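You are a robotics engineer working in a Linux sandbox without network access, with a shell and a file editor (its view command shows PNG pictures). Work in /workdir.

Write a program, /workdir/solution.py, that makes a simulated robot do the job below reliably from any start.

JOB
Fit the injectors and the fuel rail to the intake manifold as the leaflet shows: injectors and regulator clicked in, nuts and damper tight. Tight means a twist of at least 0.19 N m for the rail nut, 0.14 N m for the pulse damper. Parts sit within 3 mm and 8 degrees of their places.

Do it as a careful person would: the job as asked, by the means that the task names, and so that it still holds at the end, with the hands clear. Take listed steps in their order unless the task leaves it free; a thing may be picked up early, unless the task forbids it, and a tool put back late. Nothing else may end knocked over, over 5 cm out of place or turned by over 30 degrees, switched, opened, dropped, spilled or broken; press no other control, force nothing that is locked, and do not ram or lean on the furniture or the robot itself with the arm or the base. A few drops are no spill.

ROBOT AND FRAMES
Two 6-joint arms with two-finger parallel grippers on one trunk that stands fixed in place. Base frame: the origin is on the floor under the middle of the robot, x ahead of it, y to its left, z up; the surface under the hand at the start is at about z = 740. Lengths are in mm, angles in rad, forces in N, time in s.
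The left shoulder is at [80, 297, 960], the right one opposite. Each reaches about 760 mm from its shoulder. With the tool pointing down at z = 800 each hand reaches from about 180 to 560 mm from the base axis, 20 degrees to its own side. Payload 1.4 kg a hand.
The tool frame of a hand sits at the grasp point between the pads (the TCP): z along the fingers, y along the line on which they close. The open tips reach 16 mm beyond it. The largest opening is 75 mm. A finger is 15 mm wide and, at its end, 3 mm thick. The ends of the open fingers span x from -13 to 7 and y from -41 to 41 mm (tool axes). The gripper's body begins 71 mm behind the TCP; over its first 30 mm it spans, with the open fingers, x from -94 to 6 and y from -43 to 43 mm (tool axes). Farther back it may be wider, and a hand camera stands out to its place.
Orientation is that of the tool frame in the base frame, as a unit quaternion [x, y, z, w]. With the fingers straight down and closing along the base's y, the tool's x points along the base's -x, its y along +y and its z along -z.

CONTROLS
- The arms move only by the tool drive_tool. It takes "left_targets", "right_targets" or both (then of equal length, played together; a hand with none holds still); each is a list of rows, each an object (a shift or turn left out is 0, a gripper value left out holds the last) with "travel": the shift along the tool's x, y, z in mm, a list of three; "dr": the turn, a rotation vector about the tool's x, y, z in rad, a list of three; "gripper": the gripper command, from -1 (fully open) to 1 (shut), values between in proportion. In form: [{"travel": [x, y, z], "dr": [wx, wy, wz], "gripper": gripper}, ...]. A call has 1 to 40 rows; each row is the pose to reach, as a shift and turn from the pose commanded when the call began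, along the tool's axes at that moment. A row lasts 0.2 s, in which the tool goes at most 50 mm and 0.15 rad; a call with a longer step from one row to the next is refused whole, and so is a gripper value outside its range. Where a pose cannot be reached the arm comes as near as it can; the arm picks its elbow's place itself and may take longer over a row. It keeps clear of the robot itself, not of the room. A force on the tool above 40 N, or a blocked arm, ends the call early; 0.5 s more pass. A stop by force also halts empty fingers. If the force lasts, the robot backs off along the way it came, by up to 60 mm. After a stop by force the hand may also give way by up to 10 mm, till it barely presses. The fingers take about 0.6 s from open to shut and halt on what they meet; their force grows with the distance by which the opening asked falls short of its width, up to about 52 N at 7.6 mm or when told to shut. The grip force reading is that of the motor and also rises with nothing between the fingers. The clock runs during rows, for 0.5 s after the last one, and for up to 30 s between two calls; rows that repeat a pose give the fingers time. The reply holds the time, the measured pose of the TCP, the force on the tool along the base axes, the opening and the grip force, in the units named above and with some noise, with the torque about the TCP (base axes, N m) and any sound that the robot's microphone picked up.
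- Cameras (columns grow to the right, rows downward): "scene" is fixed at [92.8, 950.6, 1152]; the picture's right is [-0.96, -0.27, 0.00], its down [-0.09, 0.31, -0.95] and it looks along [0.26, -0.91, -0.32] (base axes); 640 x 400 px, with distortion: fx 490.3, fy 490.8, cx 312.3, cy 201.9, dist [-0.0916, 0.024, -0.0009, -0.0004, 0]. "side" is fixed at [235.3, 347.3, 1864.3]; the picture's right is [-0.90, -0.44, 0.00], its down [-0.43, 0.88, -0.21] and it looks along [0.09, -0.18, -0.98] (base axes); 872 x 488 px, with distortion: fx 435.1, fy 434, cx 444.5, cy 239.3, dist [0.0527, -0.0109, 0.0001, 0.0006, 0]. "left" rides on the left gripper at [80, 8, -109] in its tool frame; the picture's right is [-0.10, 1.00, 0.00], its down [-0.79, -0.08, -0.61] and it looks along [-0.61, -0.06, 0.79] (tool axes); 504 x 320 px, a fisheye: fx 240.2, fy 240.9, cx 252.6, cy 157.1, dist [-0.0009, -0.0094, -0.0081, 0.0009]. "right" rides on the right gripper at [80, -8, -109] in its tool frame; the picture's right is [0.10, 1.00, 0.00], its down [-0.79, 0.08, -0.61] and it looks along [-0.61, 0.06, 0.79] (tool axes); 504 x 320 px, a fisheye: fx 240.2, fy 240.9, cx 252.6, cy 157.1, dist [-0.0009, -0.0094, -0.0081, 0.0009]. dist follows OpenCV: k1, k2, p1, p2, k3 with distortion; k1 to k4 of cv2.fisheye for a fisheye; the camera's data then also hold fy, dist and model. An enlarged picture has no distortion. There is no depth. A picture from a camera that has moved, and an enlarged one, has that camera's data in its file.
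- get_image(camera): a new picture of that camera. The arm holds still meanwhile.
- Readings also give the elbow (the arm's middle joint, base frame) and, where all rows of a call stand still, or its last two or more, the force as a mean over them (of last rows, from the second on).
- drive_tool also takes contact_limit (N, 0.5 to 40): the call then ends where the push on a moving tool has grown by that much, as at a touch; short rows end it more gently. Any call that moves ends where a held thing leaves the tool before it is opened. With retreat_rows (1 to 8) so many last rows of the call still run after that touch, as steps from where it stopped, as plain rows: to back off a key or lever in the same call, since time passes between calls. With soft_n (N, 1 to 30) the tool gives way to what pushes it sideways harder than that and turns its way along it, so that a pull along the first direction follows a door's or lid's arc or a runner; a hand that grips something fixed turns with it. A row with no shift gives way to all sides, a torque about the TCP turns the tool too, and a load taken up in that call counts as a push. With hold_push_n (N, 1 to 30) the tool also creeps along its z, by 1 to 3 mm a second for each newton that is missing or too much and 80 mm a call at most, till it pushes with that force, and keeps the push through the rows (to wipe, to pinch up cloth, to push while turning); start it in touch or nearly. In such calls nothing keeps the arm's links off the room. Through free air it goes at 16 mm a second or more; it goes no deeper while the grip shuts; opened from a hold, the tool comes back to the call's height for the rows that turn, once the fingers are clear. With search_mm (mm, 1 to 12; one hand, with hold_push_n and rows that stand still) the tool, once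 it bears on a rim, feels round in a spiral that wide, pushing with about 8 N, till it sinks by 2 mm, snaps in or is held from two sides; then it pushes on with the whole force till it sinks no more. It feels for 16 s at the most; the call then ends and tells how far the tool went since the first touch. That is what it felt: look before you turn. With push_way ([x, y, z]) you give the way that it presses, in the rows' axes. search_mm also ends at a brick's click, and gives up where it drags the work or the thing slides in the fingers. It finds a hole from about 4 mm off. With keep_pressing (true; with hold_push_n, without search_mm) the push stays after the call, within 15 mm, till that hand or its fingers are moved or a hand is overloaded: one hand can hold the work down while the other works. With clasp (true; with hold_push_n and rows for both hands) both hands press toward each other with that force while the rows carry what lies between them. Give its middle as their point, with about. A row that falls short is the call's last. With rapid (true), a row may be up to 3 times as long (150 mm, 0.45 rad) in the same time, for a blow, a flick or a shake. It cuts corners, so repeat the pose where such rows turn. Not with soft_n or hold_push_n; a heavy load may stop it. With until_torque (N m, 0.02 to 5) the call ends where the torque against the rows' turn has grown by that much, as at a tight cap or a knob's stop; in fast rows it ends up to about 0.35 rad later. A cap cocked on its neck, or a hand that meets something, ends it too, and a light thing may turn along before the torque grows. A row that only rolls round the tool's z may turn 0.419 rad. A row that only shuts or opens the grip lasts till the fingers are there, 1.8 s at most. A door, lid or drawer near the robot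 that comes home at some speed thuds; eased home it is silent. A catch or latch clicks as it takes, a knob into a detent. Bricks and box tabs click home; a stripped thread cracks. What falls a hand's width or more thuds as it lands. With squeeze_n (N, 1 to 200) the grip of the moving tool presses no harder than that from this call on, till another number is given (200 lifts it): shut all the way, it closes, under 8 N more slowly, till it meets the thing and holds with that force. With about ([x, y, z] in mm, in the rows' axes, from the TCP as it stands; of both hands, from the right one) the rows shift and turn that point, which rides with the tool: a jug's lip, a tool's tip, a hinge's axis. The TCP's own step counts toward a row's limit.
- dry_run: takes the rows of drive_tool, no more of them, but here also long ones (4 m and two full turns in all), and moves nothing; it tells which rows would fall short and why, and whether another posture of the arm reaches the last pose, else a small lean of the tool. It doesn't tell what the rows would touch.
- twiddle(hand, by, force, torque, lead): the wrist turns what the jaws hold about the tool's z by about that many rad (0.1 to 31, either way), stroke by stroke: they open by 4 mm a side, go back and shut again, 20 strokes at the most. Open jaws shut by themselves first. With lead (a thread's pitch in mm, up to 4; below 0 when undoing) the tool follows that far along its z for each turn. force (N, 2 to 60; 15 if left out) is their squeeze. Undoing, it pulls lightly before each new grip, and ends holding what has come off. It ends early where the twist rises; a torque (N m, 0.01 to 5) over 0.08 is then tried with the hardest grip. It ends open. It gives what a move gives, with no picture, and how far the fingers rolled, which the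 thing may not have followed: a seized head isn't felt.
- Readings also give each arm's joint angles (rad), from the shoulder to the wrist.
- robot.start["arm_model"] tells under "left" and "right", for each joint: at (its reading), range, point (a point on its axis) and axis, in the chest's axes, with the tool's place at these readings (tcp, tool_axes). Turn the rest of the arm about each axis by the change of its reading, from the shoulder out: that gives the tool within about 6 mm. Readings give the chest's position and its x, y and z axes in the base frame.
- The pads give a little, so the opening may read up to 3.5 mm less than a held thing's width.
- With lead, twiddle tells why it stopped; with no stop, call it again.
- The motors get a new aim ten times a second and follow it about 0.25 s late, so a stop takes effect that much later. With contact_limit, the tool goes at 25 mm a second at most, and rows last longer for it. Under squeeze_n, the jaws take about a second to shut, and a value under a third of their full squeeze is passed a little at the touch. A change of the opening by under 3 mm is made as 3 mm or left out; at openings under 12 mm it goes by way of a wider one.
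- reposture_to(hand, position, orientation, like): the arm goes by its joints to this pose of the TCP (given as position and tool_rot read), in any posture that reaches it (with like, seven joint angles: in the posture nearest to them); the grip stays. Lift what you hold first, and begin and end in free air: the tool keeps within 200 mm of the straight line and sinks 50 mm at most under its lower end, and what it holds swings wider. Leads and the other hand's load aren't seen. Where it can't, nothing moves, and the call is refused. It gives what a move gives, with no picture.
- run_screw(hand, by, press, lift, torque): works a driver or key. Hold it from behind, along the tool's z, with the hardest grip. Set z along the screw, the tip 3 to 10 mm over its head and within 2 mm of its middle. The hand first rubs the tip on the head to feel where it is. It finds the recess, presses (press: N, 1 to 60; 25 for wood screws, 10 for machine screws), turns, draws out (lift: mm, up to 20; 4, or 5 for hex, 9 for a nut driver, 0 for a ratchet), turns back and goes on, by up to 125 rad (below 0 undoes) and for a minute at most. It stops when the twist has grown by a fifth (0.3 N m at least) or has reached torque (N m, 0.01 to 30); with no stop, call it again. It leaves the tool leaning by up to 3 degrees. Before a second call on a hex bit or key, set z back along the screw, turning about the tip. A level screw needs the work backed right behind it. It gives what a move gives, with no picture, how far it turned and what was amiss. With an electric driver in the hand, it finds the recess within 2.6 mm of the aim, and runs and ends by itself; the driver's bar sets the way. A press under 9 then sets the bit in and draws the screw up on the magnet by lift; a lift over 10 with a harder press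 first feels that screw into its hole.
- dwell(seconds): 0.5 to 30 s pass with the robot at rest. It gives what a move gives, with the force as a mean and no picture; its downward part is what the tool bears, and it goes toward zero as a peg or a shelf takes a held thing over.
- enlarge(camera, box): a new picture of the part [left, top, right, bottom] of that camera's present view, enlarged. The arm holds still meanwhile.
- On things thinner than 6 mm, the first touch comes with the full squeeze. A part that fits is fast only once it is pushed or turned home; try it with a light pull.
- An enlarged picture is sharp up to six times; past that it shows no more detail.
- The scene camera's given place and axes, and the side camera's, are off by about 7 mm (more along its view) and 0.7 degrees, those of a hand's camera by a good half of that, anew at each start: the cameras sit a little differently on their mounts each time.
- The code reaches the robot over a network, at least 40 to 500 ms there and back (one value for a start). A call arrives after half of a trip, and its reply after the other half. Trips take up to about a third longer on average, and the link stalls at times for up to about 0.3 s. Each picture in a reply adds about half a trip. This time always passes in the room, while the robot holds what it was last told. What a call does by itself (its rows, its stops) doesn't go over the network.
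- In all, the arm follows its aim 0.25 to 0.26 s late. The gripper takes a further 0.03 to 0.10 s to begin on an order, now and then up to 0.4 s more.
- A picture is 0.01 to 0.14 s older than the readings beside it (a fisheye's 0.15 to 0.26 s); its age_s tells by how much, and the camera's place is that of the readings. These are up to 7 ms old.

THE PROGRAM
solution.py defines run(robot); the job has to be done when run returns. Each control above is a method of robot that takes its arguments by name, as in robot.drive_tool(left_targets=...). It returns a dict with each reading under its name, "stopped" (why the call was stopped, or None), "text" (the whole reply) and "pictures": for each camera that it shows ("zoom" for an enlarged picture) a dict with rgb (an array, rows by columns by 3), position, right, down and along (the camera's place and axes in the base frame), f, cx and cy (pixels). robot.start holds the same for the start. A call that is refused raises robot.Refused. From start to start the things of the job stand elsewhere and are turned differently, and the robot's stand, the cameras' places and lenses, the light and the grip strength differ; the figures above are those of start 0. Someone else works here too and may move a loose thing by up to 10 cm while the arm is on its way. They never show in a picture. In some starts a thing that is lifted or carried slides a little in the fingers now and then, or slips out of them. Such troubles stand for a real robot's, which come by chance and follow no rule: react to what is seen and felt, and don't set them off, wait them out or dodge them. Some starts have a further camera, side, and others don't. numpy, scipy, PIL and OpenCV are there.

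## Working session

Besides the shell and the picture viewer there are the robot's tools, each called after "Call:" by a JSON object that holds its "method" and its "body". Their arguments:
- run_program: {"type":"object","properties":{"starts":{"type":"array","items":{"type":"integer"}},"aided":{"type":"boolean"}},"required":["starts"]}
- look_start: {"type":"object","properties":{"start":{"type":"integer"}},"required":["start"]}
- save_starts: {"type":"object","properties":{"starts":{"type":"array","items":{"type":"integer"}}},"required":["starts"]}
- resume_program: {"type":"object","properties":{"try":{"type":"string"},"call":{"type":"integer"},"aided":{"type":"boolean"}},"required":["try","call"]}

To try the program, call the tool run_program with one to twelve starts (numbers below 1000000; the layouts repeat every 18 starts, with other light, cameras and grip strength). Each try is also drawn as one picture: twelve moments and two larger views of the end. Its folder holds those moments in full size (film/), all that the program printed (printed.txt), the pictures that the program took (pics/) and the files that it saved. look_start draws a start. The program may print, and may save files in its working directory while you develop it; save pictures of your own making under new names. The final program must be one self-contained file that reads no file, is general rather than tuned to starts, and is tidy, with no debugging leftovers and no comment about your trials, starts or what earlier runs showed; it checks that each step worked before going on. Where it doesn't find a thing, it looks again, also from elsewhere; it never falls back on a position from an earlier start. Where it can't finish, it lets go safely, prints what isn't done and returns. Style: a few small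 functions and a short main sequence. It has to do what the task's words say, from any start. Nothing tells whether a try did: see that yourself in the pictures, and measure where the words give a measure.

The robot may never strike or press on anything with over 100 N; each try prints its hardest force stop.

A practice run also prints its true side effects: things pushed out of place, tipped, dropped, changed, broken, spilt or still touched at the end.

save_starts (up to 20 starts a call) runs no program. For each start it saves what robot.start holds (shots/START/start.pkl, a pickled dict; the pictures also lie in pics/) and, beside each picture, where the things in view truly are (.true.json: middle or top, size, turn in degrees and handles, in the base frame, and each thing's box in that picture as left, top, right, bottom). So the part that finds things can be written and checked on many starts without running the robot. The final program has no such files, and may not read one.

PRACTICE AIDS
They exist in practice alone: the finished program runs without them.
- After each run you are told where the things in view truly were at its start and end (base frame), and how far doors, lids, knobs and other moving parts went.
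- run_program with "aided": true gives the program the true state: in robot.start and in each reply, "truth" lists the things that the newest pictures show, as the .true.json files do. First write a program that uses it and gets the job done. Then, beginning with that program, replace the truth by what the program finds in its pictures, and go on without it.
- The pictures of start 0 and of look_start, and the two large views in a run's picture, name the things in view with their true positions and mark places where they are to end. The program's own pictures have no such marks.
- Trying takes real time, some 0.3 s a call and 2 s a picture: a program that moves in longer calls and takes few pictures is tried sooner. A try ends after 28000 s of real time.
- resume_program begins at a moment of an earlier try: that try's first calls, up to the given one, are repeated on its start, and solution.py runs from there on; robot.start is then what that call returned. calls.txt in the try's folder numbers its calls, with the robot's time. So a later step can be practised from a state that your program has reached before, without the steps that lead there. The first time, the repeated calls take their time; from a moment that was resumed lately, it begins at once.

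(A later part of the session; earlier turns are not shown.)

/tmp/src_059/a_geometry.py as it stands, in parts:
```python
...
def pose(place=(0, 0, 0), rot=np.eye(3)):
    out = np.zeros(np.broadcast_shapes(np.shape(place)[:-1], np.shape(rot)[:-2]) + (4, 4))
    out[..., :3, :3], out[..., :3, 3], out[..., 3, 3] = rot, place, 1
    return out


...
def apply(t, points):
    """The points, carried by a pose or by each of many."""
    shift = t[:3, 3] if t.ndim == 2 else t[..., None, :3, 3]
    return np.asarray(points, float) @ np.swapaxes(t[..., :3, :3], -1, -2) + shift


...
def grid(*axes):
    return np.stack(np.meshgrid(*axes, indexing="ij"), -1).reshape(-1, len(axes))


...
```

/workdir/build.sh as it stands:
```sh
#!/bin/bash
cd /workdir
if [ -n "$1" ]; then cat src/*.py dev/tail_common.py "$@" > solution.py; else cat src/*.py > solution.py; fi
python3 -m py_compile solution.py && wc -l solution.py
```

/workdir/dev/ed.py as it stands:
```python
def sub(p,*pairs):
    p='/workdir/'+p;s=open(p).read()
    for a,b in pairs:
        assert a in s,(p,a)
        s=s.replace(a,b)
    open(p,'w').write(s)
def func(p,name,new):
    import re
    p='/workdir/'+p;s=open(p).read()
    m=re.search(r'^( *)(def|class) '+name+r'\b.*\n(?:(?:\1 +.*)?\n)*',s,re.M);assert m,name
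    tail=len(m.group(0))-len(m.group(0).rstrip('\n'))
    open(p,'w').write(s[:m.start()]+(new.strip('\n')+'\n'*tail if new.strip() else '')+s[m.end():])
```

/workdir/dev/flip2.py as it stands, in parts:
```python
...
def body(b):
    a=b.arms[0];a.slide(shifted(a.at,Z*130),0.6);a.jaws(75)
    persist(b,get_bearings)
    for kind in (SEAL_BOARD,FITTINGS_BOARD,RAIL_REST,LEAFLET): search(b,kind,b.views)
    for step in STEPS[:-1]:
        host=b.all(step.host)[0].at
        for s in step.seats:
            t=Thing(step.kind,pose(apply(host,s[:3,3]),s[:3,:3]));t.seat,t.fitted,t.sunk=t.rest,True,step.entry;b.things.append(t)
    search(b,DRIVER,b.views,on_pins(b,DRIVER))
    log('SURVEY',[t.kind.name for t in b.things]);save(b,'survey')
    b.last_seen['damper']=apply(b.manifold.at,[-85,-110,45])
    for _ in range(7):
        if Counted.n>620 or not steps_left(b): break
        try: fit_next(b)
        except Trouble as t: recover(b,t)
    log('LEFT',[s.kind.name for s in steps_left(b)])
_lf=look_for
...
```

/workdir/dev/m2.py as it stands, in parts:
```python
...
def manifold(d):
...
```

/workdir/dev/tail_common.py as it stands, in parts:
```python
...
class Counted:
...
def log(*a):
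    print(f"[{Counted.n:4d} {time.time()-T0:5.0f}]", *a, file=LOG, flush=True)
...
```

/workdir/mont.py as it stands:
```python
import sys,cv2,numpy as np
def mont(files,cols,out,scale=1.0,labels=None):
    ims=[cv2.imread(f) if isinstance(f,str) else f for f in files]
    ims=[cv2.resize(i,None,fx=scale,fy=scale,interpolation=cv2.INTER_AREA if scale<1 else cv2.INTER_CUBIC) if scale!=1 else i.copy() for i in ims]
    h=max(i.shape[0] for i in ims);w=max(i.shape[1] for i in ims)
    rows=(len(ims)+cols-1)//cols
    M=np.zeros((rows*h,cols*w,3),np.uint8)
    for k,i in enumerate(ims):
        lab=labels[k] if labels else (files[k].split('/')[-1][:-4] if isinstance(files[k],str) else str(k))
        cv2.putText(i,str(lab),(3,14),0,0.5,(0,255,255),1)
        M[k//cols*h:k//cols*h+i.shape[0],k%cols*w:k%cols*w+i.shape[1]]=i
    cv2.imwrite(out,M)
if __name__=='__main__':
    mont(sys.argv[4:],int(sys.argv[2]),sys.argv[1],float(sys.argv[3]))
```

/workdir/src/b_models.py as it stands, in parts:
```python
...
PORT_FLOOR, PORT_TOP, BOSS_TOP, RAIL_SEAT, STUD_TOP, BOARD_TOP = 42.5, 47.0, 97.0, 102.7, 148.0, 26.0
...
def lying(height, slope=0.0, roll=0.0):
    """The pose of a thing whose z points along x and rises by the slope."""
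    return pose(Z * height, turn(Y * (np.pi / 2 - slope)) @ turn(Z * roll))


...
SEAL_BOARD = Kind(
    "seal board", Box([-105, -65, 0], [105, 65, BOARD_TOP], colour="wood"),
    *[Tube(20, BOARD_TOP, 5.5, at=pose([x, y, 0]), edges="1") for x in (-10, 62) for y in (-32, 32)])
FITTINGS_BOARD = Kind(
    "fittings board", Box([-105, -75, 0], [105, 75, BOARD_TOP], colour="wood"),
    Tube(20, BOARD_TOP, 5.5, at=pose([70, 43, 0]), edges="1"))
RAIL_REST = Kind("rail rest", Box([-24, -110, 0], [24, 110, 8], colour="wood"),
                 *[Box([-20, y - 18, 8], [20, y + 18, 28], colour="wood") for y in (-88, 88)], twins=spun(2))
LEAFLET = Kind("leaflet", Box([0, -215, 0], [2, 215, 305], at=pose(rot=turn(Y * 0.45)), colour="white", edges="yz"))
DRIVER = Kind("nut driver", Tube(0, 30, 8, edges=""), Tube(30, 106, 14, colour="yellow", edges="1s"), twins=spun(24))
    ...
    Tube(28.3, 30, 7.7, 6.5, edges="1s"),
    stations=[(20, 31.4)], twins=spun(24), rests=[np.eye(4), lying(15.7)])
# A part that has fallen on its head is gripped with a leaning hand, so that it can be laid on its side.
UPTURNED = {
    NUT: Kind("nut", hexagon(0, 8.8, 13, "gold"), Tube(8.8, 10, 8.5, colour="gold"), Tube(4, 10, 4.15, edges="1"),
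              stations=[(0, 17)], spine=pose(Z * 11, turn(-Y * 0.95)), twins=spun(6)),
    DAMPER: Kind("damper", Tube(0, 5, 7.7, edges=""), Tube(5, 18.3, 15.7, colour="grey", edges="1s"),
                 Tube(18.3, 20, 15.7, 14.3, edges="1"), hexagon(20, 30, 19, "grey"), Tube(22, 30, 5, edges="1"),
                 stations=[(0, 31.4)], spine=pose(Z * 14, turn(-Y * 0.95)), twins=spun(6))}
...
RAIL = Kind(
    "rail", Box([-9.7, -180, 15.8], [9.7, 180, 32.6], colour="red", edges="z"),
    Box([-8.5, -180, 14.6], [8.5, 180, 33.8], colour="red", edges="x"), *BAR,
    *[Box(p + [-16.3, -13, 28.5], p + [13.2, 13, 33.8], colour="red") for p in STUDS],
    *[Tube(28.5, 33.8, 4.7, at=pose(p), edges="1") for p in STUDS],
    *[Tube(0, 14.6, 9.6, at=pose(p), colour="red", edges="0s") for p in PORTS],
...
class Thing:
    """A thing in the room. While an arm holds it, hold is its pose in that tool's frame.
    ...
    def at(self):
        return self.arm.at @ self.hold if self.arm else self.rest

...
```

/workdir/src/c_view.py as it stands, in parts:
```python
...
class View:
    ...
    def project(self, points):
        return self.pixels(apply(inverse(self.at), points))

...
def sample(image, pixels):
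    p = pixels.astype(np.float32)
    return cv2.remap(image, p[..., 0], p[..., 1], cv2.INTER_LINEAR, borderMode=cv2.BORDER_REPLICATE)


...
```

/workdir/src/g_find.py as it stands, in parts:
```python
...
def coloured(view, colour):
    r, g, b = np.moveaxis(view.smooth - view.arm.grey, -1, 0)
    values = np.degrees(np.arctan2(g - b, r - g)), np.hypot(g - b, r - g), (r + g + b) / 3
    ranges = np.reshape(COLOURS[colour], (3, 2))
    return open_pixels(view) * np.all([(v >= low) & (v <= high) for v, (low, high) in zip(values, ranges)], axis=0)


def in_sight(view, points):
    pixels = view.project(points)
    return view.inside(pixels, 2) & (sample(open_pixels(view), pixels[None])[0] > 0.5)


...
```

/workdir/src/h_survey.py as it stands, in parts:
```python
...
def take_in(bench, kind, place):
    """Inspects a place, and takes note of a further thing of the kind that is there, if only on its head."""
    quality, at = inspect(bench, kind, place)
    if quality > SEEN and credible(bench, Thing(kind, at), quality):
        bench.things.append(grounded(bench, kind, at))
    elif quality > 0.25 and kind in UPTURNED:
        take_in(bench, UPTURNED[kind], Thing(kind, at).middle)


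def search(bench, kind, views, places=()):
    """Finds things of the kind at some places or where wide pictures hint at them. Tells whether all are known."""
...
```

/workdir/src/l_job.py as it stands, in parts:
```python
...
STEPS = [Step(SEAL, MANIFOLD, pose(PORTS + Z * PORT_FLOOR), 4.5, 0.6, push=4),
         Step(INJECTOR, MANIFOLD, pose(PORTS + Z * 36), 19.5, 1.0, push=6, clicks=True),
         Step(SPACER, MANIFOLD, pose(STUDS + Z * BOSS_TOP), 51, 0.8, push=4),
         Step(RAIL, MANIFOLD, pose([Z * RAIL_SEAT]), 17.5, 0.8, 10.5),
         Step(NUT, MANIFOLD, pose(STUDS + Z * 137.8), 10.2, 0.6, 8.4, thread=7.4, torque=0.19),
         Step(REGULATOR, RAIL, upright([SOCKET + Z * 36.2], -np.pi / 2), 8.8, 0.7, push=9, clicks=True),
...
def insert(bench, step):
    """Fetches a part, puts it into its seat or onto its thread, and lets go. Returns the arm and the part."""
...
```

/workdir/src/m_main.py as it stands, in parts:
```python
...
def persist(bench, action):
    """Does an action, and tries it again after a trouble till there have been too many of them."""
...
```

Call:
{"method": "resume_program", "body": {"try": "069_start238", "call": 1631, "aided": true}}

```text
start 238: the program crashed; ended at 2377 s after 0 calls; force stops 0; side effects: none; picture: runs/072_start238/film.png
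truly, at the start (base frame, mm): injector seal middle [390.0, 298.0, 772.0], turned -90.0 degrees; injector seal middle [414.0, 266.0, 772.0], turned -90.0 degrees; injector seal middle [390.0, 234.0, 772.0], turned -90.0 degrees; injector seal middle [414.0, 202.0, 772.0], turned -90.0 degrees; rail spacer middle [373.0, -301.0, 783.0], turned -90.0 degrees; rail spacer middle [373.0, -351.0, 783.0], turned -90.0 degrees; fuel rail middle [381.0, -31.0, 777.0], turned -92.0 degrees; fuel injector middle [519.0, 142.0, 755.0], turned -32.0 degrees; fuel injector middle [429.0, 426.0, 749.0], turned 141.0 degrees; fuel injector middle [316.0, 235.0, 749.0], turned -1.0 degrees; fuel injector middle [542.0, 391.0, 749.0], turned 132.0 degrees; rail nut middle [433.0, -301.0, 771.0], turned -90.0 degrees; rail nut middle [433.0, -351.0, 771.0], turned -90.0 degrees; pressure regulator middle [483.0, -472.0, 758.0], turned -4.0 degrees; pulse damper middle [402.0, -394.0, 781.0], turned -90.0 degrees; fittings board middle [448.0, -346.0, 753.0], turned -90.0 degrees
truly, at the end (base frame, mm): injector seal middle [475.0, -182.0, 789.0], turned -59.0 degrees; injector seal middle [475.0, -94.0, 789.0], turned -57.0 degrees; injector seal middle [475.0, 82.0, 789.0], turned 79.0 degrees; injector seal middle [475.0, -6.0, 789.0], turned -140.0 degrees; rail spacer middle [500.0, -138.0, 855.0], turned -53.0 degrees; rail spacer middle [502.0, 38.0, 855.0], turned -7.0 degrees; fuel rail middle [490.0, -50.0, 867.0], turned -90.0 degrees; fuel injector middle [466.0, -182.0, 816.0], turned -89.0 degrees; fuel injector middle [466.0, -6.0, 816.0], turned -90.0 degrees; fuel injector middle [466.0, -94.0, 816.0], turned -90.0 degrees; fuel injector middle [466.0, 82.0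, 816.0], turned -90.0 degrees; rail nut middle [501.0, 38.0, 883.0], turned 8.0 degrees; rail nut middle [501.0, -138.0, 883.0], turned -67.0 degrees; pressure regulator middle [474.0, -217.0, 902.0], turned -91.0 degrees; pulse damper middle [418.0, -144.0, 757.0], turned -23.0 degrees; rail rest middle [367.0, -31.0, 754.0], turned -92.0 degrees
Traceback (most recent call last):
  File "solution.py", line 2588, in run
    robot=Counted(robot);bench=B[0]=restore(robot,BLOB) if 'BLOB' in globals() else Bench(robot)
                                                                                    ~~~~~^^^^^^^
  File "solution.py", line 1333, in __init__
    self.arms = [Arm(robot, side, self.things) for side in ("left", "right")]
                 ~~~^^^^^^^^^^^^^^^^^^^^^^^^^^
  File "solution.py", line 626, in __init__
    self.whole = View(robot.start["pictures"][side])
                      ~~~~~~~~~~~~~~~~~~~~~~~^^^^^^
KeyError: 'left'
```

```bash
cd /workdir && cp keep/v2.py solution.py; awk '/SURVEY/{f=1} f' runs/072_start238/log.txt | sed -E 's/ +/ /g' | cut -c1-200 | grep -v swing | head -90
```

```text
(no output)
```

```bash
cd /workdir && cat >> dev/flip2.py <<'E'
_run2=run
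def run(robot):
    robot.dwell(seconds=3)
    l=robot.get_image(camera='left');r=robot.get_image(camera='right')
    r['pictures']={**l['pictures'],**r['pictures']};robot.start=r
    _run2(robot)
E
./build.sh dev/trace.py dev/flip2.py
```

```text
2678 solution.py
```

Call:
{"method": "resume_program", "body": {"try": "069_start238", "call": 1631, "aided": true}}

```text
start 238: the program crashed; ended at 2381 s after 3 calls; force stops 0; side effects: none; picture: runs/073_start238/film.png
truly, at the start (base frame, mm): injector seal middle [390.0, 298.0, 772.0], turned -90.0 degrees; injector seal middle [414.0, 266.0, 772.0], turned -90.0 degrees; injector seal middle [390.0, 234.0, 772.0], turned -90.0 degrees; injector seal middle [414.0, 202.0, 772.0], turned -90.0 degrees; rail spacer middle [373.0, -301.0, 783.0], turned -90.0 degrees; rail spacer middle [373.0, -351.0, 783.0], turned -90.0 degrees; fuel rail middle [381.0, -31.0, 777.0], turned -92.0 degrees; fuel injector middle [519.0, 142.0, 755.0], turned -32.0 degrees; fuel injector middle [429.0, 426.0, 749.0], turned 141.0 degrees; fuel injector middle [316.0, 235.0, 749.0], turned -1.0 degrees; fuel injector middle [542.0, 391.0, 749.0], turned 132.0 degrees; rail nut middle [433.0, -301.0, 771.0], turned -90.0 degrees; rail nut middle [433.0, -351.0, 771.0], turned -90.0 degrees; pressure regulator middle [483.0, -472.0, 758.0], turned -4.0 degrees; pulse damper middle [402.0, -394.0, 781.0], turned -90.0 degrees; fittings board middle [448.0, -346.0, 753.0], turned -90.0 degrees
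truly, at the end (base frame, mm): injector seal middle [475.0, -182.0, 789.0], turned -59.0 degrees; injector seal middle [475.0, -94.0, 789.0], turned -57.0 degrees; injector seal middle [475.0, 82.0, 789.0], turned 79.0 degrees; injector seal middle [475.0, -6.0, 789.0], turned -140.0 degrees; rail spacer middle [500.0, -138.0, 855.0], turned -53.0 degrees; rail spacer middle [502.0, 38.0, 855.0], turned -7.0 degrees; fuel rail middle [490.0, -50.0, 867.0], turned -90.0 degrees; fuel injector middle [466.0, -182.0, 816.0], turned -89.0 degrees; fuel injector middle [466.0, -6.0, 816.0], turned -90.0 degrees; fuel injector middle [466.0, -94.0, 816.0], turned -90.0 degrees; fuel injector middle [466.0, 82.0, 816.0], turned -90.0 degrees; rail nut middle [501.0, 38.0, 883.0], turned 8.0 degrees; rail nut middle [501.0, -138.0, 883.0], turned -67.0 degrees; pressure regulator middle [474.0, -217.0, 902.0], turned -91.0 degrees; pulse damper middle [411.0, -150.0, 755.0], turned -19.0 degrees; rail rest middle [367.0, -31.0, 754.0], turned -92.0 degrees
Traceback (most recent call last):
  File "solution.py", line 2678, in run
    _run2(robot)
    ~~~~~^^^^^^^
  File "solution.py", line 2588, in run
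    robot=Counted(robot);bench=B[0]=restore(robot,BLOB) if 'BLOB' in globals() else Bench(robot)
                                                                                    ~~~~~^^^^^^^
  File "solution.py", line 1333, in __init__
    self.arms = [Arm(robot, side, self.things) for side in ("left", "right")]
                 ~~~^^^^^^^^^^^^^^^^^^^^^^^^^^
  File "solution.py", line 625, in __init__
    self.note(robot.start)
    ~~~~~~~~~^^^^^^^^^^^^^
  File "solution.py", line 633, in note
    self.reply, self.gap = reply, reply[self.side + "_finger_gap"]
                                  ~~~~~^^^^^^^^^^^^^^^^^^^^^^^^^^^
KeyError: 'left_finger_gap'
```

```bash
cd /workdir && cp keep/v2.py solution.py; awk '/SURVEY/{f=1} f' runs/073_start238/log.txt | sed -E 's/ +/ /g' | cut -c1-200 | grep -v swing | head -90
```

```text
(no output)
```

```bash
cd /workdir && python3 - <<'E'
s=open('dev/flip2.py').read()
s=s.replace("    robot.dwell(seconds=3)\n","    d=robot.dwell(seconds=3)\n").replace("r['pictures']={**l['pictures'],**r['pictures']};robot.start=r","d['pictures']={**l['pictures'],**r['pictures']};robot.start=d")
open('dev/flip2.py','w').write(s)
E
./build.sh dev/trace.py dev/flip2.py
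```

```text
2678 solution.py
```

Call:
{"method": "resume_program", "body": {"try": "069_start238", "call": 1631, "aided": true}}

```text
start 238: the program ran to its end; ended at 2942 s after 302 calls; force stops 0; side effects: none; picture: runs/074_start238/film.png
truly, at the start (base frame, mm): injector seal middle [390.0, 298.0, 772.0], turned -90.0 degrees; injector seal middle [414.0, 266.0, 772.0], turned -90.0 degrees; injector seal middle [390.0, 234.0, 772.0], turned -90.0 degrees; injector seal middle [414.0, 202.0, 772.0], turned -90.0 degrees; rail spacer middle [373.0, -301.0, 783.0], turned -90.0 degrees; rail spacer middle [373.0, -351.0, 783.0], turned -90.0 degrees; fuel rail middle [381.0, -31.0, 777.0], turned -92.0 degrees; fuel injector middle [519.0, 142.0, 755.0], turned -32.0 degrees; fuel injector middle [429.0, 426.0, 749.0], turned 141.0 degrees; fuel injector middle [316.0, 235.0, 749.0], turned -1.0 degrees; fuel injector middle [542.0, 391.0, 749.0], turned 132.0 degrees; rail nut middle [433.0, -301.0, 771.0], turned -90.0 degrees; rail nut middle [433.0, -351.0, 771.0], turned -90.0 degrees; pressure regulator middle [483.0, -472.0, 758.0], turned -4.0 degrees; pulse damper middle [402.0, -394.0, 781.0], turned -90.0 degrees; fittings board middle [448.0, -346.0, 753.0], turned -90.0 degrees
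truly, at the end (base frame, mm): injector seal middle [475.0, -182.0, 789.0], turned -59.0 degrees; injector seal middle [475.0, -94.0, 789.0], turned -57.0 degrees; injector seal middle [475.0, 82.0, 789.0], turned 79.0 degrees; injector seal middle [475.0, -6.0, 789.0], turned -140.0 degrees; rail spacer middle [500.0, -138.0, 855.0], turned -53.0 degrees; rail spacer middle [502.0, 38.0, 855.0], turned -7.0 degrees; fuel rail middle [490.0, -50.0, 867.0], turned -90.0 degrees; fuel injector middle [466.0, -182.0, 816.0], turned -89.0 degrees; fuel injector middle [466.0, -6.0, 816.0], turned -90.0 degrees; fuel injector middle [466.0, -94.0, 816.0], turned -90.0 degrees; fuel injector middle [466.0, 82.0, 816.0], turned -90.0 degrees; rail nut middle [501.0, 38.0, 883.0], turned 8.0 degrees; rail nut middle [501.0, -138.0, 883.0], turned -67.0 degrees; pressure regulator middle [474.0, -217.0, 902.0], turned -91.0 degrees; pulse damper middle [411.0, -150.0, 755.0], turned -19.0 degrees; injector rack middle [475.0, 250.0, 753.0], turned -90.0 degrees
in look_for
    if search(bench, kind, sweep(arm, slope), on_pins(bench, kind)):
                           ~~~~~^^^^^^^^^^^^
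  File "solution.py", line 2671, in sweep
    def sweep(*a): raise RuntimeError('would sweep')
                   ^^^^^^^^^^^^^^^^^^^^^^^^^^^^^^^^^
RuntimeError: would sweep
```

```bash
cd /workdir && cp keep/v2.py solution.py; awk '/SURVEY/{f=1} f' runs/074_start238/log.txt | sed -E 's/ +/ /g' | cut -c1-200 | grep -v swing | head -90
```

```text
[ 84 101] SURVEY ['manifold', 'seal', 'seal', 'seal', 'seal', 'injector', 'injector', 'injector', 'injector', 'spacer', 'spacer', 'rail', 'nut', 'nut', 'regulator', 'nut driver']
[ 84 101] LOOK_FOR damper [ 386.6 -160.29 785. ]
[ 91 106] inspect damper [ 401. -154. 755.] 0.20 [-80.3 -89.5 22. ] z[ 0.67 -0.74 0. ] x[ 0. -0. -1.]
[ 95 109] inspect damper [365. 41. 755.] 0.07 [-116.4 80.8 -0.9] z[ 0.01 -0. 1. ] x[-1. 0.02 0.01]
[ 98 113] inspect damper [390. 181. 755.] 0.22 [-31.6 173.9 12.1] z[-0.5 0.87 -0.01] x[ 0. -0.01 -1. ]
[ 110 127] inspect damper [ 344. -137. 755.] 0.29 [-87.6 -68.3 14.3] z[-0.48 -0.88 0. ] x[-0. -0. -1.]
[ 118 135] UPTURNED
[ 118 135] inspect damper [ 377. -132. 754.] 0.34 [ -69.7 -100.5 1.8] z[ 0.01 -0. 1. ] x[-0.98 -0.18 0.01]
[ 121 140] inspect damper [ 529. -272. 755.] 0.23 [ 22.6 -191.3 13.5] z[ 0.04 -1. 0. ] x[ 0. -0. -1.]
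[ 131 152] inspect damper [ 461. -114. 804.] 0.30 [ 41. -82.3 18.5] z[-0.02 1. 0.01] x[-0. 0.01 -1. ]
[ 142 164] UPTURNED
[ 142 164] inspect damper [ 512. -118. 759.] 0.25 [ 6.6 -50.5 35.8] z[0. 0. 1.] x[-0.99 -0.11 0. ]
[ 151 174] inspect damper [526. -40. 772.] 0.24 [58.5 8.2 21.6] z[0.33 0.94 0.01] x[ 0. 0.01 -1. ]
[ 155 177] inspect damper [459. 158. 767.] 0.17 [-38.2 209.3 15.3] z[-0.42 0.91 -0.01] x[ 0. -0.01 -1. ]
[ 159 180] inspect damper [ 452. -266. 767.] 0.11 [ -14.3 -205.4 0.1] z[0.01 0. 1. ] x[-0.99 0.12 0.01]
[ 163 184] inspect damper [418. 160. 767.] 0.24 [-17.3 182.1 17.5] z[-0.96 -0.28 0.01] x[-0.01 -0. -1. ]
[ 169 191] inspect damper [373. 165. 767.] 0.19 [-88.1 259.8 14.5] z[ 0.01 -1. 0.05] x[ 0. -0.05 -1. ]
[ 181 201] inspect damper [ 405. -146. 755.] 0.21 [ -62.9 -100.4 -5.5] z[-0.01 0. 1. ] x[-1. 0.03 -0.01]
[ 182 201] inspect damper [ 374. -102. 755.] 0.18 [-107.2 -76.6 14.7] z[0.86 0.52 0. ] x[ 0. 0. -1.]
[ 185 203] inspect damper [ 356. -266. 755.] 0.16 [-127.3 -195.3 15.2] z[ 0.15 -0.99 -0.02] x[-0. 0.02 -1. ]
[ 188 206] inspect damper [ 340. -100. 755.] 0.13 [-157.7 -60. 17.7] z[1. 0.05 0. ] x[ 0. 0. -1.]
[ 191 209] inspect damper [ 391. -246. 767.] 0.20 [ -85.2 -230.9 14.7] z[0.01 1. 0.04] x[ 0. 0.04 -1. ]
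[ 200 219] inspect damper [ 464. -147. 804.] 0.20 [-13. -31.2 54.4] z[ 0.91 -0.42 -0. ] x[-0. 0. -1.]
[ 203 221] inspect damper [ 452. -249. 767.] 0.13 [ -11.7 -184.5 -3.4] z[-0.01 -0.01 1. ] x[-1. 0.03 -0.01]
[ 206 224] inspect damper [ 533. -159. 816.] 0.21 [ 28. -113.9 53.5] z[ 0.97 0.25 -0. ] x[-0. -0. -1.]
[ 209 226] inspect damper [ 356. -249. 767.] 0.12 [-131.1 -204.5 14.1] z[1. 0.01 0. ] x[ 0. -0. -1.]
[ 213 230] inspect damper [ 491. -251. 767.] 0.21 [ 27.1 -243.1 15.2] z[-0.1 1. -0.02] x[ 0. -0.02 -1. ]
[ 228 244] inspect damper [ 342. -139. 755.] 0.27 [-118.1 -65. 18.1] z[-0.11 -0.99 -0.01] x[ 0. 0.01 -1. ]
[ 229 245] UPTURNED
[ 229 245] inspect damper [ 352. -130. 758.] 0.23 [-119.4 -75.6 2.7] z[ 0. -0.01 1. ] x[-0.47 -0.88 -0.01]
[ 234 249] inspect damper [352. 48. 755.] 0.12 [-150.4 105.5 14.7] z[ 0.99 -0.15 0. ] x[ 0. -0. -1.]
[ 237 252] inspect damper [378. 191. 755.] 0.11 [-86.9 214.8 13. ] z[ 1. -0.02 0. ] x[ 0. -0. -1.]
[ 242 256] inspect damper [ 389. -161. 755.] 0.18 [-117.2 -110. 15.4] z[0.05 1. 0.01] x[ 0. 0.01 -1. ]
[ 249 266] inspect damper [ 354. -148. 767.] 0.31 [-107.5 -63.8 17.3] z[ 0.05 -1. -0.02] x[-0. 0.02 -1. ]
[ 257 274] UPTURNED
[ 257 274] inspect damper [ 365. -129. 757.] 0.32 [-69.7 -98.1 1.6] z[ 0.01 -0.01 1. ] x[-0.32 -0.95 -0. ]
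[ 263 279] inspect damper [ 500. -255. 812.] 0.17 [ 17.2 -189.1 16.5] z[ 0.02 -1. 0.04] x[ 0. -0.04 -1. ]
[ 271 288] inspect damper [411. 150. 767.] 0.16 [-13. 177.3 16.7] z[-1. 0.02 -0.02] x[ 0.02 -0. -1. ]
[ 279 295] inspect damper [ 425. -241. 787.] 0.18 [ -40.8 -171.7 19.3] z[ 0.07 -1. -0.03] x[-0. 0.03 -1. ]
[ 286 303] inspect damper [ 530. -199. 772.] 0.24 [ 45.6 -111.6 20.8] z[ 0.15 -0.99 -0.04] x[-0.01 0.04 -1. ]
[ 289 306] inspect damper [ 331. -320. 767.] 0.13 [-162.6 -291.2 14.5] z[ 0.88 0.47 -0.01] x[-0.01 -0.01 -1. ]
[ 299 316] inspect damper [371. 150. 767.] 0.21 [-86.5 261.7 15.2] z[-0. -1. 0.01] x[ 0. -0.01 -1. ]
[ 299 316] Traceback (most recent call last):
 File "solution.py", line 2589, in run
 try: body(bench)
 ~~~~^^^^^^^
 File "solution.py", line 2665, in body
 try: fit_next(b)
 ~~~~~~~~^^^
 File "solution.py", line 2430, in fit_next
 look_for(bench, step.kind, bench.last_seen.pop(step.kind.name, None))
 ~~~~~~~~^^^^^^^^^^^^^^^^^^^^^^^^^^^^^^^^^^^^^^^^^^^^^^^^^^^^^^^^^^^^^
 File "solution.py", line 2672, in look_for
 _lf(b,kind,near)
 ~~~^^^^^^^^^^^^^
 File "solution.py", line 2550, in g
 try: r = f(*a, **k)
 ~^^^^^^^^^
 File "solution.py", line 1536, in look_for
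 if search(bench, kind, sweep(arm, slope), on_pins(bench, kind)):
 ~~~~~^^^^^^^^^^^^
 File "solution.py", line 2671, in sweep
 def sweep(*a): raise RuntimeError('would sweep')
 ^^^^^^^^^^^^^^^^^^^^^^^^^^^^^^^^^
RuntimeError: would sweep
```

```bash
cd /workdir && OMP_NUM_THREADS=1 python3 - <<'E'
exec(open('dev/lib.py').read())
fs=sorted(glob.glob('runs/074_start238/ov/*insp_damper*'))
fs=[f for f in fs if os.path.basename(f)[:4] in('0091','0110','0118','0181','0242','0257')]
ims=[cv2.resize(cv2.imread(f),(480,480)) for f in fs]
mont(ims,3,'/tmp/a.png',1,[os.path.basename(f) for f in fs])
E
head -30 runs/074_start238/log.txt | cut -c1-200
```

```text
[  14    15]   measure 0.69 0.3s l[ 3.4 -0.9  1.9] 
[  26    30]   measure 0.69 0.2s l[ 3.2 -0.7  1.7] 
[  26    30]   measure 0.67 0.2s l[2.8 2.9 1.4] 
[  26    31]   measure 0.66 0.3s l[-2.8 -2.3 -0.1] 
[  26    31]   measure 0.71 0.3s l[-3.7 -0.5  3. ] 
[  52    48]   measure 0.59 1.0s r[ 1.2 -1.8  0.3] 
[  65    59]   measure 0.59 0.8s r[ 1.2 -1.8  0.3] 
[  65    60]   measure 0.65 0.7s r[-7.7 -4.3 -1.8] 
[  65    61]   measure 0.47 0.6s r[-10.7  -5.2 -11.9] 
[  65    62]   measure 0.62 0.8s r[-3.4  0.6 -0.7] 
[  65    65]   measure 0.59 0.9s r[8.1 1.9 2.3] 
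[  65    66]   measure 0.64 0.8s r[-0.9 -0.8 -0.8] 
[  65    66]   measure 0.47 0.6s r[ -9.8  -4.9 -11.1] 
[  65    67]   measure 0.62 0.8s r[-2.3  0.8 -0.3] 
[  65    70]   measure 0.41 0.9s r[ -5.9 -26.    5.4] 
[  65    70]   measure 0.48 0.8s r[ 8.7 -7.  -1.1] 
[  65    71]   measure 0.52 0.6s r[ 7.1 -3.3 11.9] 
[  65    72]   measure 0.43 0.7s r[-1.   5.6  9. ] 
[  65    75]   measure 0.50 1.0s r[-8.7 -0.6 13.3] 
[  65    76]   measure 0.56 0.8s r[12.   9.5  0.2] 
[  65    76]   measure 0.47 0.6s r[-1.5  0.5 -1.8] 
[  65    77]   measure 0.61 0.7s r[ 8.8 -3.3  1.8] 
[  65    80]   measure 0.59 0.8s r[ 1.2 -1.8  0.3] 
[  65    81]   measure 0.65 0.7s r[-7.7 -4.3 -1.8] 
[  65    82]   measure 0.47 0.6s r[-10.7  -5.2 -11.9] 
[  65    82]   measure 0.62 0.7s r[-3.4  0.6 -0.7] 
[  81    96] large seal board 0.00 False
[  81    96] large fittings board 0.00 False
[  81    96] large rail rest 0.00 False
[  81    99] large leaflet 0.26 [ 360.3 -180.9   -3.9] z[ 0.02 -0.01  1.  ] x[ 1.    0.08 -0.02]
```

View /tmp/a.png

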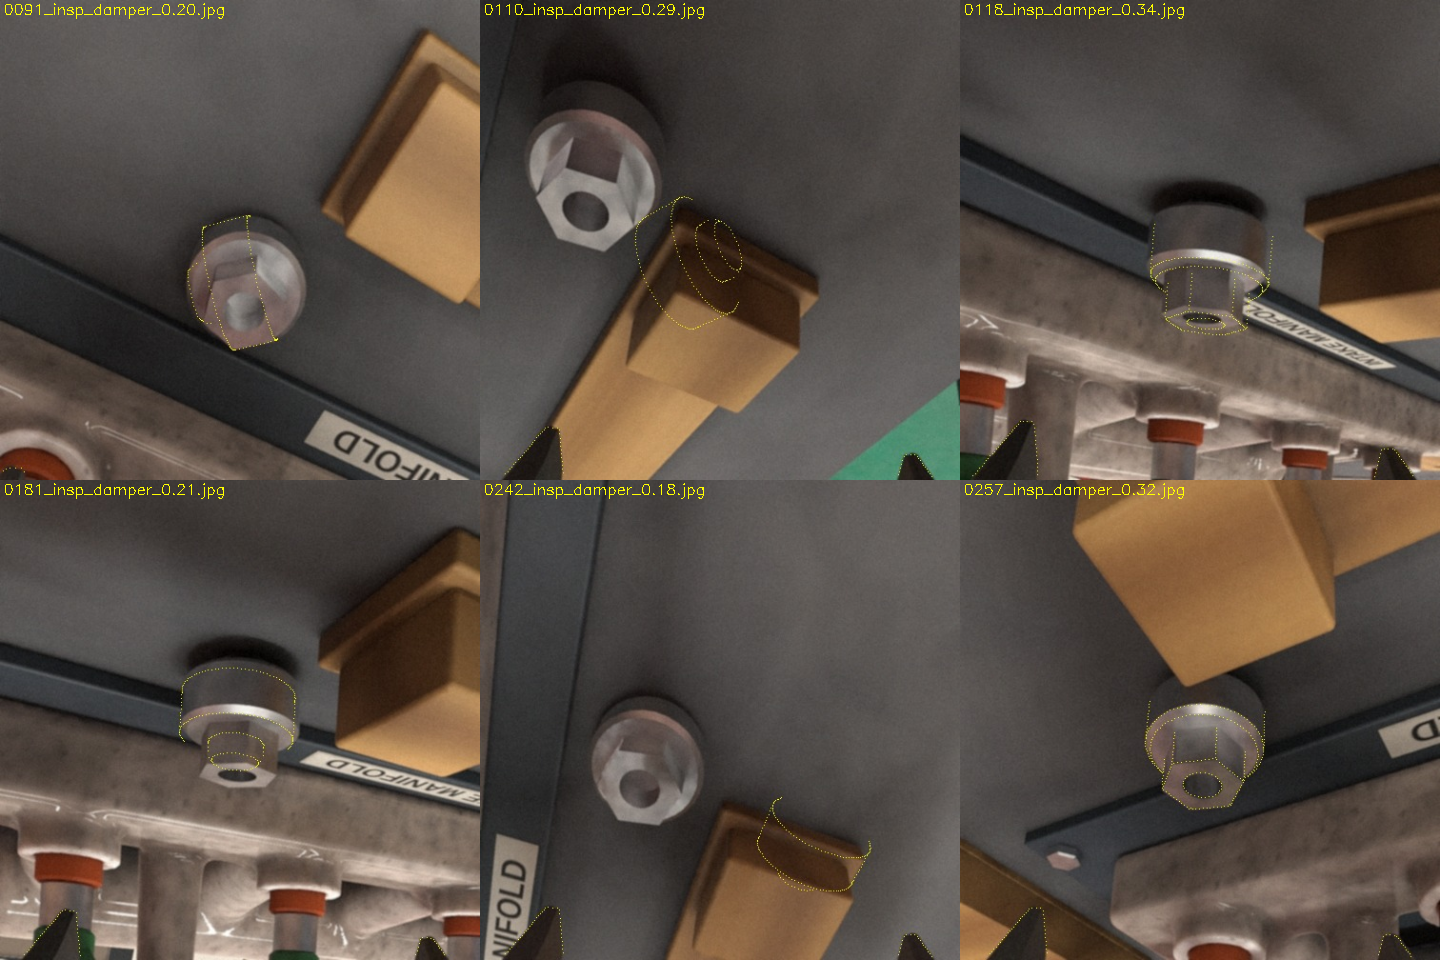

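```bash
cd /workdir && python3 - <<'E'
s=open('dev/flip2.py').read()
old=s[s.index("    persist(b,get_bearings)"):s.index("    search(b,DRIVER")]
new='''    class On(Thing):
        rest=seat=property(lambda t:b.manifold.at@t.local,lambda t,v:None)
    for step in STEPS[:-1]:
        for s in step.seats:
            t=On(step.kind,None);t.local,t.fitted,t.sunk=pose(Z*RAIL_SEAT*(step.host is RAIL))@s,True,step.entry;b.things.append(t)
    persist(b,get_bearings)
    cast=apply(b.manifold.at,grid([100,112],range(-150,140,10),[66]))
    for a in b.arms:
        log('grey',a.grey);a.grey=np.median(np.vstack([sample(v.smooth,v.project(cast)[None])[0][in_sight(v,cast)] for v in b.views if v.arm is a]),0);log(a.grey)
    coloured.cache_clear()
    for i,t in enumerate(b.things):
        if isinstance(t,On):
            n=b.things[i]=Thing(t.kind,t.rest);n.seat,n.fitted,n.sunk=t.rest,True,t.sunk
    for kind in (SEAL_BOARD,FITTINGS_BOARD,RAIL_REST,LEAFLET): search(b,kind,b.views)
'''
s=s.replace(old,new).replace("apply(b.manifold.at,[-85,-110,45])","apply(b.manifold.at,[-85,-110,45])")
s=s.replace("    _lf(b,kind,near)","    N[0]=Counted.n;_lf(b,kind,near)\nN=[0]\n_ti=take_in\ndef take_in(*a):\n    if N[0] and Counted.n>N[0]+110: raise RuntimeError('long search')\n    _ti(*a)")
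open('dev/flip2.py','w').write(s)
import sys; sys.path.insert(0,'dev')
from ed import *
sub('src/h_survey.py',("elif quality > 0.25 and kind in UPTURNED:","elif quality > 0.17 and kind in UPTURNED:"))
E
./build.sh dev/trace.py dev/flip2.py
```

```text
2691 solution.py
```

Call:
{"method": "resume_program", "body": {"try": "069_start238", "call": 1631, "aided": true}}

```text
start 238: the program ran to its end; ended at 2834 s after 247 calls; force stops 0; side effects: none; picture: runs/075_start238/film.png
truly, at the start (base frame, mm): injector seal middle [390.0, 298.0, 772.0], turned -90.0 degrees; injector seal middle [414.0, 266.0, 772.0], turned -90.0 degrees; injector seal middle [390.0, 234.0, 772.0], turned -90.0 degrees; injector seal middle [414.0, 202.0, 772.0], turned -90.0 degrees; rail spacer middle [373.0, -301.0, 783.0], turned -90.0 degrees; rail spacer middle [373.0, -351.0, 783.0], turned -90.0 degrees; fuel rail middle [381.0, -31.0, 777.0], turned -92.0 degrees; fuel injector middle [519.0, 142.0, 755.0], turned -32.0 degrees; fuel injector middle [429.0, 426.0, 749.0], turned 141.0 degrees; fuel injector middle [316.0, 235.0, 749.0], turned -1.0 degrees; fuel injector middle [542.0, 391.0, 749.0], turned 132.0 degrees; rail nut middle [433.0, -301.0, 771.0], turned -90.0 degrees; rail nut middle [433.0, -351.0, 771.0], turned -90.0 degrees; pressure regulator middle [483.0, -472.0, 758.0], turned -4.0 degrees; pulse damper middle [402.0, -394.0, 781.0], turned -90.0 degrees; fittings board middle [448.0, -346.0, 753.0], turned -90.0 degrees
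truly, at the end (base frame, mm): injector seal middle [475.0, -182.0, 789.0], turned -59.0 degrees; injector seal middle [475.0, -94.0, 789.0], turned -57.0 degrees; injector seal middle [475.0, 82.0, 789.0], turned 79.0 degrees; injector seal middle [475.0, -6.0, 789.0], turned -140.0 degrees; rail spacer middle [500.0, -138.0, 855.0], turned -53.0 degrees; rail spacer middle [502.0, 38.0, 855.0], turned -7.0 degrees; fuel rail middle [490.0, -50.0, 867.0], turned -90.0 degrees; fuel injector middle [466.0, -182.0, 816.0], turned -89.0 degrees; fuel injector middle [466.0, -6.0, 816.0], turned -90.0 degrees; fuel injector middle [466.0, -94.0, 816.0], turned -90.0 degrees; fuel injector middle [466.0, 82.0, 816.0], turned -90.0 degrees; rail nut middle [501.0, 38.0, 883.0], turned 8.0 degrees; rail nut middle [501.0, -138.0, 883.0], turned -67.0 degrees; pressure regulator middle [474.0, -217.0, 902.0], turned -91.0 degrees; pulse damper middle [328.0, 121.0, 755.0], turned -10.0 degrees; injector rack middle [475.0, 250.0, 753.0], turned -90.0 degrees
in look_for
    if search(bench, kind, sweep(arm, slope), on_pins(bench, kind)):
                           ~~~~~^^^^^^^^^^^^
  File "solution.py", line 2679, in sweep
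    def sweep(*a): raise RuntimeError('would sweep')
                   ^^^^^^^^^^^^^^^^^^^^^^^^^^^^^^^^^
RuntimeError: would sweep
```

```bash
cd /workdir && cp keep/v2.py solution.py; awk '/grey/{f=1} f' runs/075_start238/log.txt | sed -E 's/ +/ /g' | cut -c1-200 | grep -v swing | head -110
```

```text
[ 82 97] grey [4.94 4.64 4.54]
[ 82 97] [5.18 5.02 4.95]
[ 82 97] grey [4.92 4.54 4.44]
[ 82 97] [5.14 4.97 4.87]
[ 82 101] large seal board 0.82 [ -2.5 301.1 -3. ] z[ 0. -0. 1.] x[ 1. -0. -0.]
[ 82 104] large fittings board 0.77 [ -26.7 -302. -1.4] z[-0. 0.01 1. ] x[ 1. -0. 0.]
[ 82 106] large rail rest 0.76 [-108. 17.8 -2.4] z[-0.01 -0. 1. ] x[-1. 0.04 -0.01]
[ 82 108] large leaflet 0.39 [361. 33.3 8.1] z[ 0.06 -0.01 1. ] x[ 0.99 -0.09 -0.06]
[ 85 113] inspect nut driver [ 511. -394. 837.] 0.59 [ 51.2 -338.9 18.1] z[-0.02 0. 1. ] x[-1. -0.01 -0.02]
[ 85 113] SURVEY ['manifold', 'seal', 'seal', 'seal', 'seal', 'injector', 'injector', 'injector', 'injector', 'spacer', 'spacer', 'rail', 'nut', 'nut', 'regulator', 'seal board', 'fittings board', 'ra
[ 85 113] LOOK_FOR damper [ 383.57 -161.14 785. ]
[ 98 126] inspect damper [ 400. -158. 755.] 0.30 [-68.1 -91.9 17.5] z[ 0.48 -0.88 0. ] x[ 0. -0. -1.]
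[ 103 131] UPTURNED
[ 103 131] inspect damper [ 408. -156. 758.] 0.60 [ -68.4 -102. 0.7] z[-0.02 -0.01 1. ] x[-0.31 -0.95 -0.01]
[ 103 131] TURN_OVER damper
[ 105 133] grip left damper h0 t0.80 [ -68.4 -102. 0.7] z[-0.02 -0.01 1. ] x[-0.31 -0.95 -0.01]
[ 110 136] look left damper 0.67 moved [1.5 4.7 1.4] [-67.1 -97.6 2.1] z[-0. 0.01 1. ] x[-0.32 -0.95 0.01]
[ 114 138] look left damper 0.73 moved [-0.2 0.3 -0.3] [-67.5 -97.3 1.8] z[0.01 0.02 1. ] x[-0.33 -0.95 0.02]
[ 117 139] gripped l F [ 0.5 -1.4 1.4] gap 30.2 [-67.7 -97.1 16.2]
[ 120 141] hold left 0.63 [-0.5 0.4 -1. -0.2 1.7 0.1] gap 30.2
[ 120 141] TROUBLE the damper was on its head <turn_over <fit_next <body
[ 125 145] PUT_AWAY left
[ 128 154] push3 l F [-0.8 0.3 5.1] gap 30.2 load [-145.7 166.6 21.4] z[ 0.52 0.84 -0.12] x[ 0.77 -0.41 0.5 ]
[ 132 156] laid [-145.6 166.8 21.9] z[ 0.52 0.84 -0.12] x[ 0.77 -0.41 0.5 ]
[ 133 157] true [328.0, 121.0, 755.0] -10.0 62
[ 133 157] recovered None
[ 133 157] LOOK_FOR damper [330.81 128.35 760.18]
[ 148 176] inspect damper [331. 128. 752.] 0.34 [-158.7 159.9 14.3] z[0.59 0.81 0.03] x[ 0.02 0.02 -1. ]
[ 155 184] UPTURNED
[ 155 184] inspect damper [319. 121. 755.] 0.24 [-153.5 172.6 -0.5] z[-0.01 0.03 1. ] x[-0.95 -0.31 0. ]
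[ 163 195] inspect damper [321. 124. 755.] 0.29 [-142.6 156.2 12.5] z[-0.36 0.93 0. ] x[-0. 0. -1.]
[ 167 199] UPTURNED
[ 167 199] inspect damper [321. 119. 752.] 0.22 [-150.1 174.7 -3.5] z[ 0. -0.01 1. ] x[-0.95 -0.3 0. ]
[ 170 202] inspect damper [654. 133. 755.] 0.19 [177.5 163.8 15.7] z[-0.05 1. 0. ] x[-0. 0. -1.]
[ 171 203] UPTURNED
[ 171 203] inspect damper [645. 128. 756.] 0.17 [188.6 184.8 0.2] z[ 0. -0.01 1. ] x[-0.72 -0.69 -0.01]
[ 182 217] inspect damper [385. 91. 767.] 0.35 [-109.1 116.3 10.4] z[ 1. -0.03 0.04] x[ 0.04 -0. -1. ]
[ 186 221] UPTURNED
[ 186 221] inspect damper [374. 65. 751.] 0.23 [-82.8 130.3 26. ] z[ 0.01 -0.04 1. ] x[-0.75 -0.66 -0.02]
[ 187 223] inspect damper [417. 121. 772.] 0.18 [-28.5 136.8 15.1] z[-0.42 0.91 0.01] x[-0. 0.01 -1. ]
[ 188 224] UPTURNED
[ 188 224] inspect damper [434. 99. 755.] 0.16 [-41.9 162.1 7.4] z[ 0. -0. 1.] x[-0.95 0.32 0. ]
[ 202 240] inspect damper [322. 122. 755.] 0.34 [-157. 153.6 13.8] z[0.39 0.92 0.04] x[ 0.02 0.04 -1. ]
[ 210 247] UPTURNED
[ 210 247] inspect damper [317. 116. 754.] 0.26 [-145.6 170.9 -5.5] z[-0.04 -0. 1. ] x[-0.84 -0.55 -0.03]
[ 217 256] inspect damper [423. 70. 772.] 0.22 [ -8.8 112.5 14.3] z[-1. -0.04 0.04] x[-0.04 -0. -1. ]
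[ 218 258] UPTURNED
[ 218 258] inspect damper [445. 61. 755.] 0.22 [-37.1 104.9 6. ] z[-0.01 0.01 1. ] x[-0.91 -0.41 -0. ]
[ 232 275] inspect damper [320. 139. 755.] 0.34 [-158.9 159.3 15.1] z[0.59 0.8 0.04] x[ 0.02 0.03 -1. ]
[ 239 283] UPTURNED
[ 239 283] inspect damper [319. 120. 756.] 0.27 [-150.6 171.2 1.3] z[0.01 0.01 1. ] x[-0.83 -0.56 0.02]
[ 243 287] inspect damper [648. 145. 755.] 0.19 [176.6 159.1 16.8] z[-0.06 1. 0. ] x[-0. 0. -1.]
[ 244 288] UPTURNED
[ 244 288] inspect damper [644. 123. 757.] 0.18 [187. 187.2 1.3] z[0. 0. 1.] x[-0.72 -0.7 0. ]
[ 244 288] Traceback (most recent call last):
 File "solution.py", line 2589, in run
 try: body(bench)
 ~~~~^^^^^^^
 File "solution.py", line 2673, in body
 try: fit_next(b)
 ~~~~~~~~^^^
 File "solution.py", line 2430, in fit_next
 look_for(bench, step.kind, bench.last_seen.pop(step.kind.name, None))
 ~~~~~~~~^^^^^^^^^^^^^^^^^^^^^^^^^^^^^^^^^^^^^^^^^^^^^^^^^^^^^^^^^^^^^
 File "solution.py", line 2680, in look_for
 N[0]=Counted.n;_lf(b,kind,near)
 ~~~^^^^^^^^^^^^^
 File "solution.py", line 2550, in g
 try: r = f(*a, **k)
 ~^^^^^^^^^
 File "solution.py", line 1536, in look_for
 if search(bench, kind, sweep(arm, slope), on_pins(bench, kind)):
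 ~~~~~^^^^^^^^^^^^
 File "solution.py", line 2679, in sweep
 def sweep(*a): raise RuntimeError('would sweep')
 ^^^^^^^^^^^^^^^^^^^^^^^^^^^^^^^^^
RuntimeError: would sweep
```

```bash
cd /workdir && python3 - <<'E'
import sys; sys.path.insert(0,'dev')
from ed import *
sub('src/b_models.py',("rests=[np.eye(4), lying(15.7)])","rests=[np.eye(4), lying(15.7), lying(8.4, 0.49)])"))
E
./build.sh dev/trace.py dev/flip2.py
```

```text
2691 solution.py
```

Call:
{"method": "resume_program", "body": {"try": "069_start238", "call": 1631, "aided": true}}

```text
start 238: the program ran to its end; ended at 2815 s after 279 calls; force stops 0; side effects: none; picture: runs/076_start238/film.png
truly, at the start (base frame, mm): injector seal middle [390.0, 298.0, 772.0], turned -90.0 degrees; injector seal middle [414.0, 266.0, 772.0], turned -90.0 degrees; injector seal middle [390.0, 234.0, 772.0], turned -90.0 degrees; injector seal middle [414.0, 202.0, 772.0], turned -90.0 degrees; rail spacer middle [373.0, -301.0, 783.0], turned -90.0 degrees; rail spacer middle [373.0, -351.0, 783.0], turned -90.0 degrees; fuel rail middle [381.0, -31.0, 777.0], turned -92.0 degrees; fuel injector middle [519.0, 142.0, 755.0], turned -32.0 degrees; fuel injector middle [429.0, 426.0, 749.0], turned 141.0 degrees; fuel injector middle [316.0, 235.0, 749.0], turned -1.0 degrees; fuel injector middle [542.0, 391.0, 749.0], turned 132.0 degrees; rail nut middle [433.0, -301.0, 771.0], turned -90.0 degrees; rail nut middle [433.0, -351.0, 771.0], turned -90.0 degrees; pressure regulator middle [483.0, -472.0, 758.0], turned -4.0 degrees; pulse damper middle [402.0, -394.0, 781.0], turned -90.0 degrees; fittings board middle [448.0, -346.0, 753.0], turned -90.0 degrees
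truly, at the end (base frame, mm): injector seal middle [475.0, -182.0, 789.0], turned -59.0 degrees; injector seal middle [475.0, -94.0, 789.0], turned -57.0 degrees; injector seal middle [475.0, 82.0, 789.0], turned 79.0 degrees; injector seal middle [475.0, -6.0, 789.0], turned -140.0 degrees; rail spacer middle [500.0, -138.0, 855.0], turned -53.0 degrees; rail spacer middle [502.0, 38.0, 855.0], turned -7.0 degrees; fuel rail middle [490.0, -50.0, 867.0], turned -90.0 degrees; fuel injector middle [466.0, -182.0, 816.0], turned -89.0 degrees; fuel injector middle [466.0, -6.0, 816.0], turned -90.0 degrees; fuel injector middle [466.0, -94.0, 816.0], turned -90.0 degrees; fuel injector middle [466.0, 82.0, 816.0], turned -90.0 degrees; rail nut middle [501.0, 38.0, 883.0], turned 8.0 degrees; rail nut middle [501.0, -138.0, 883.0], turned -67.0 degrees; pressure regulator middle [474.0, -217.0, 902.0], turned -91.0 degrees; pulse damper middle [476.0, 110.0, 896.0], turned -44.0 degrees; injector rack middle [475.0, 250.0, 753.0], turned -90.0 degrees
```

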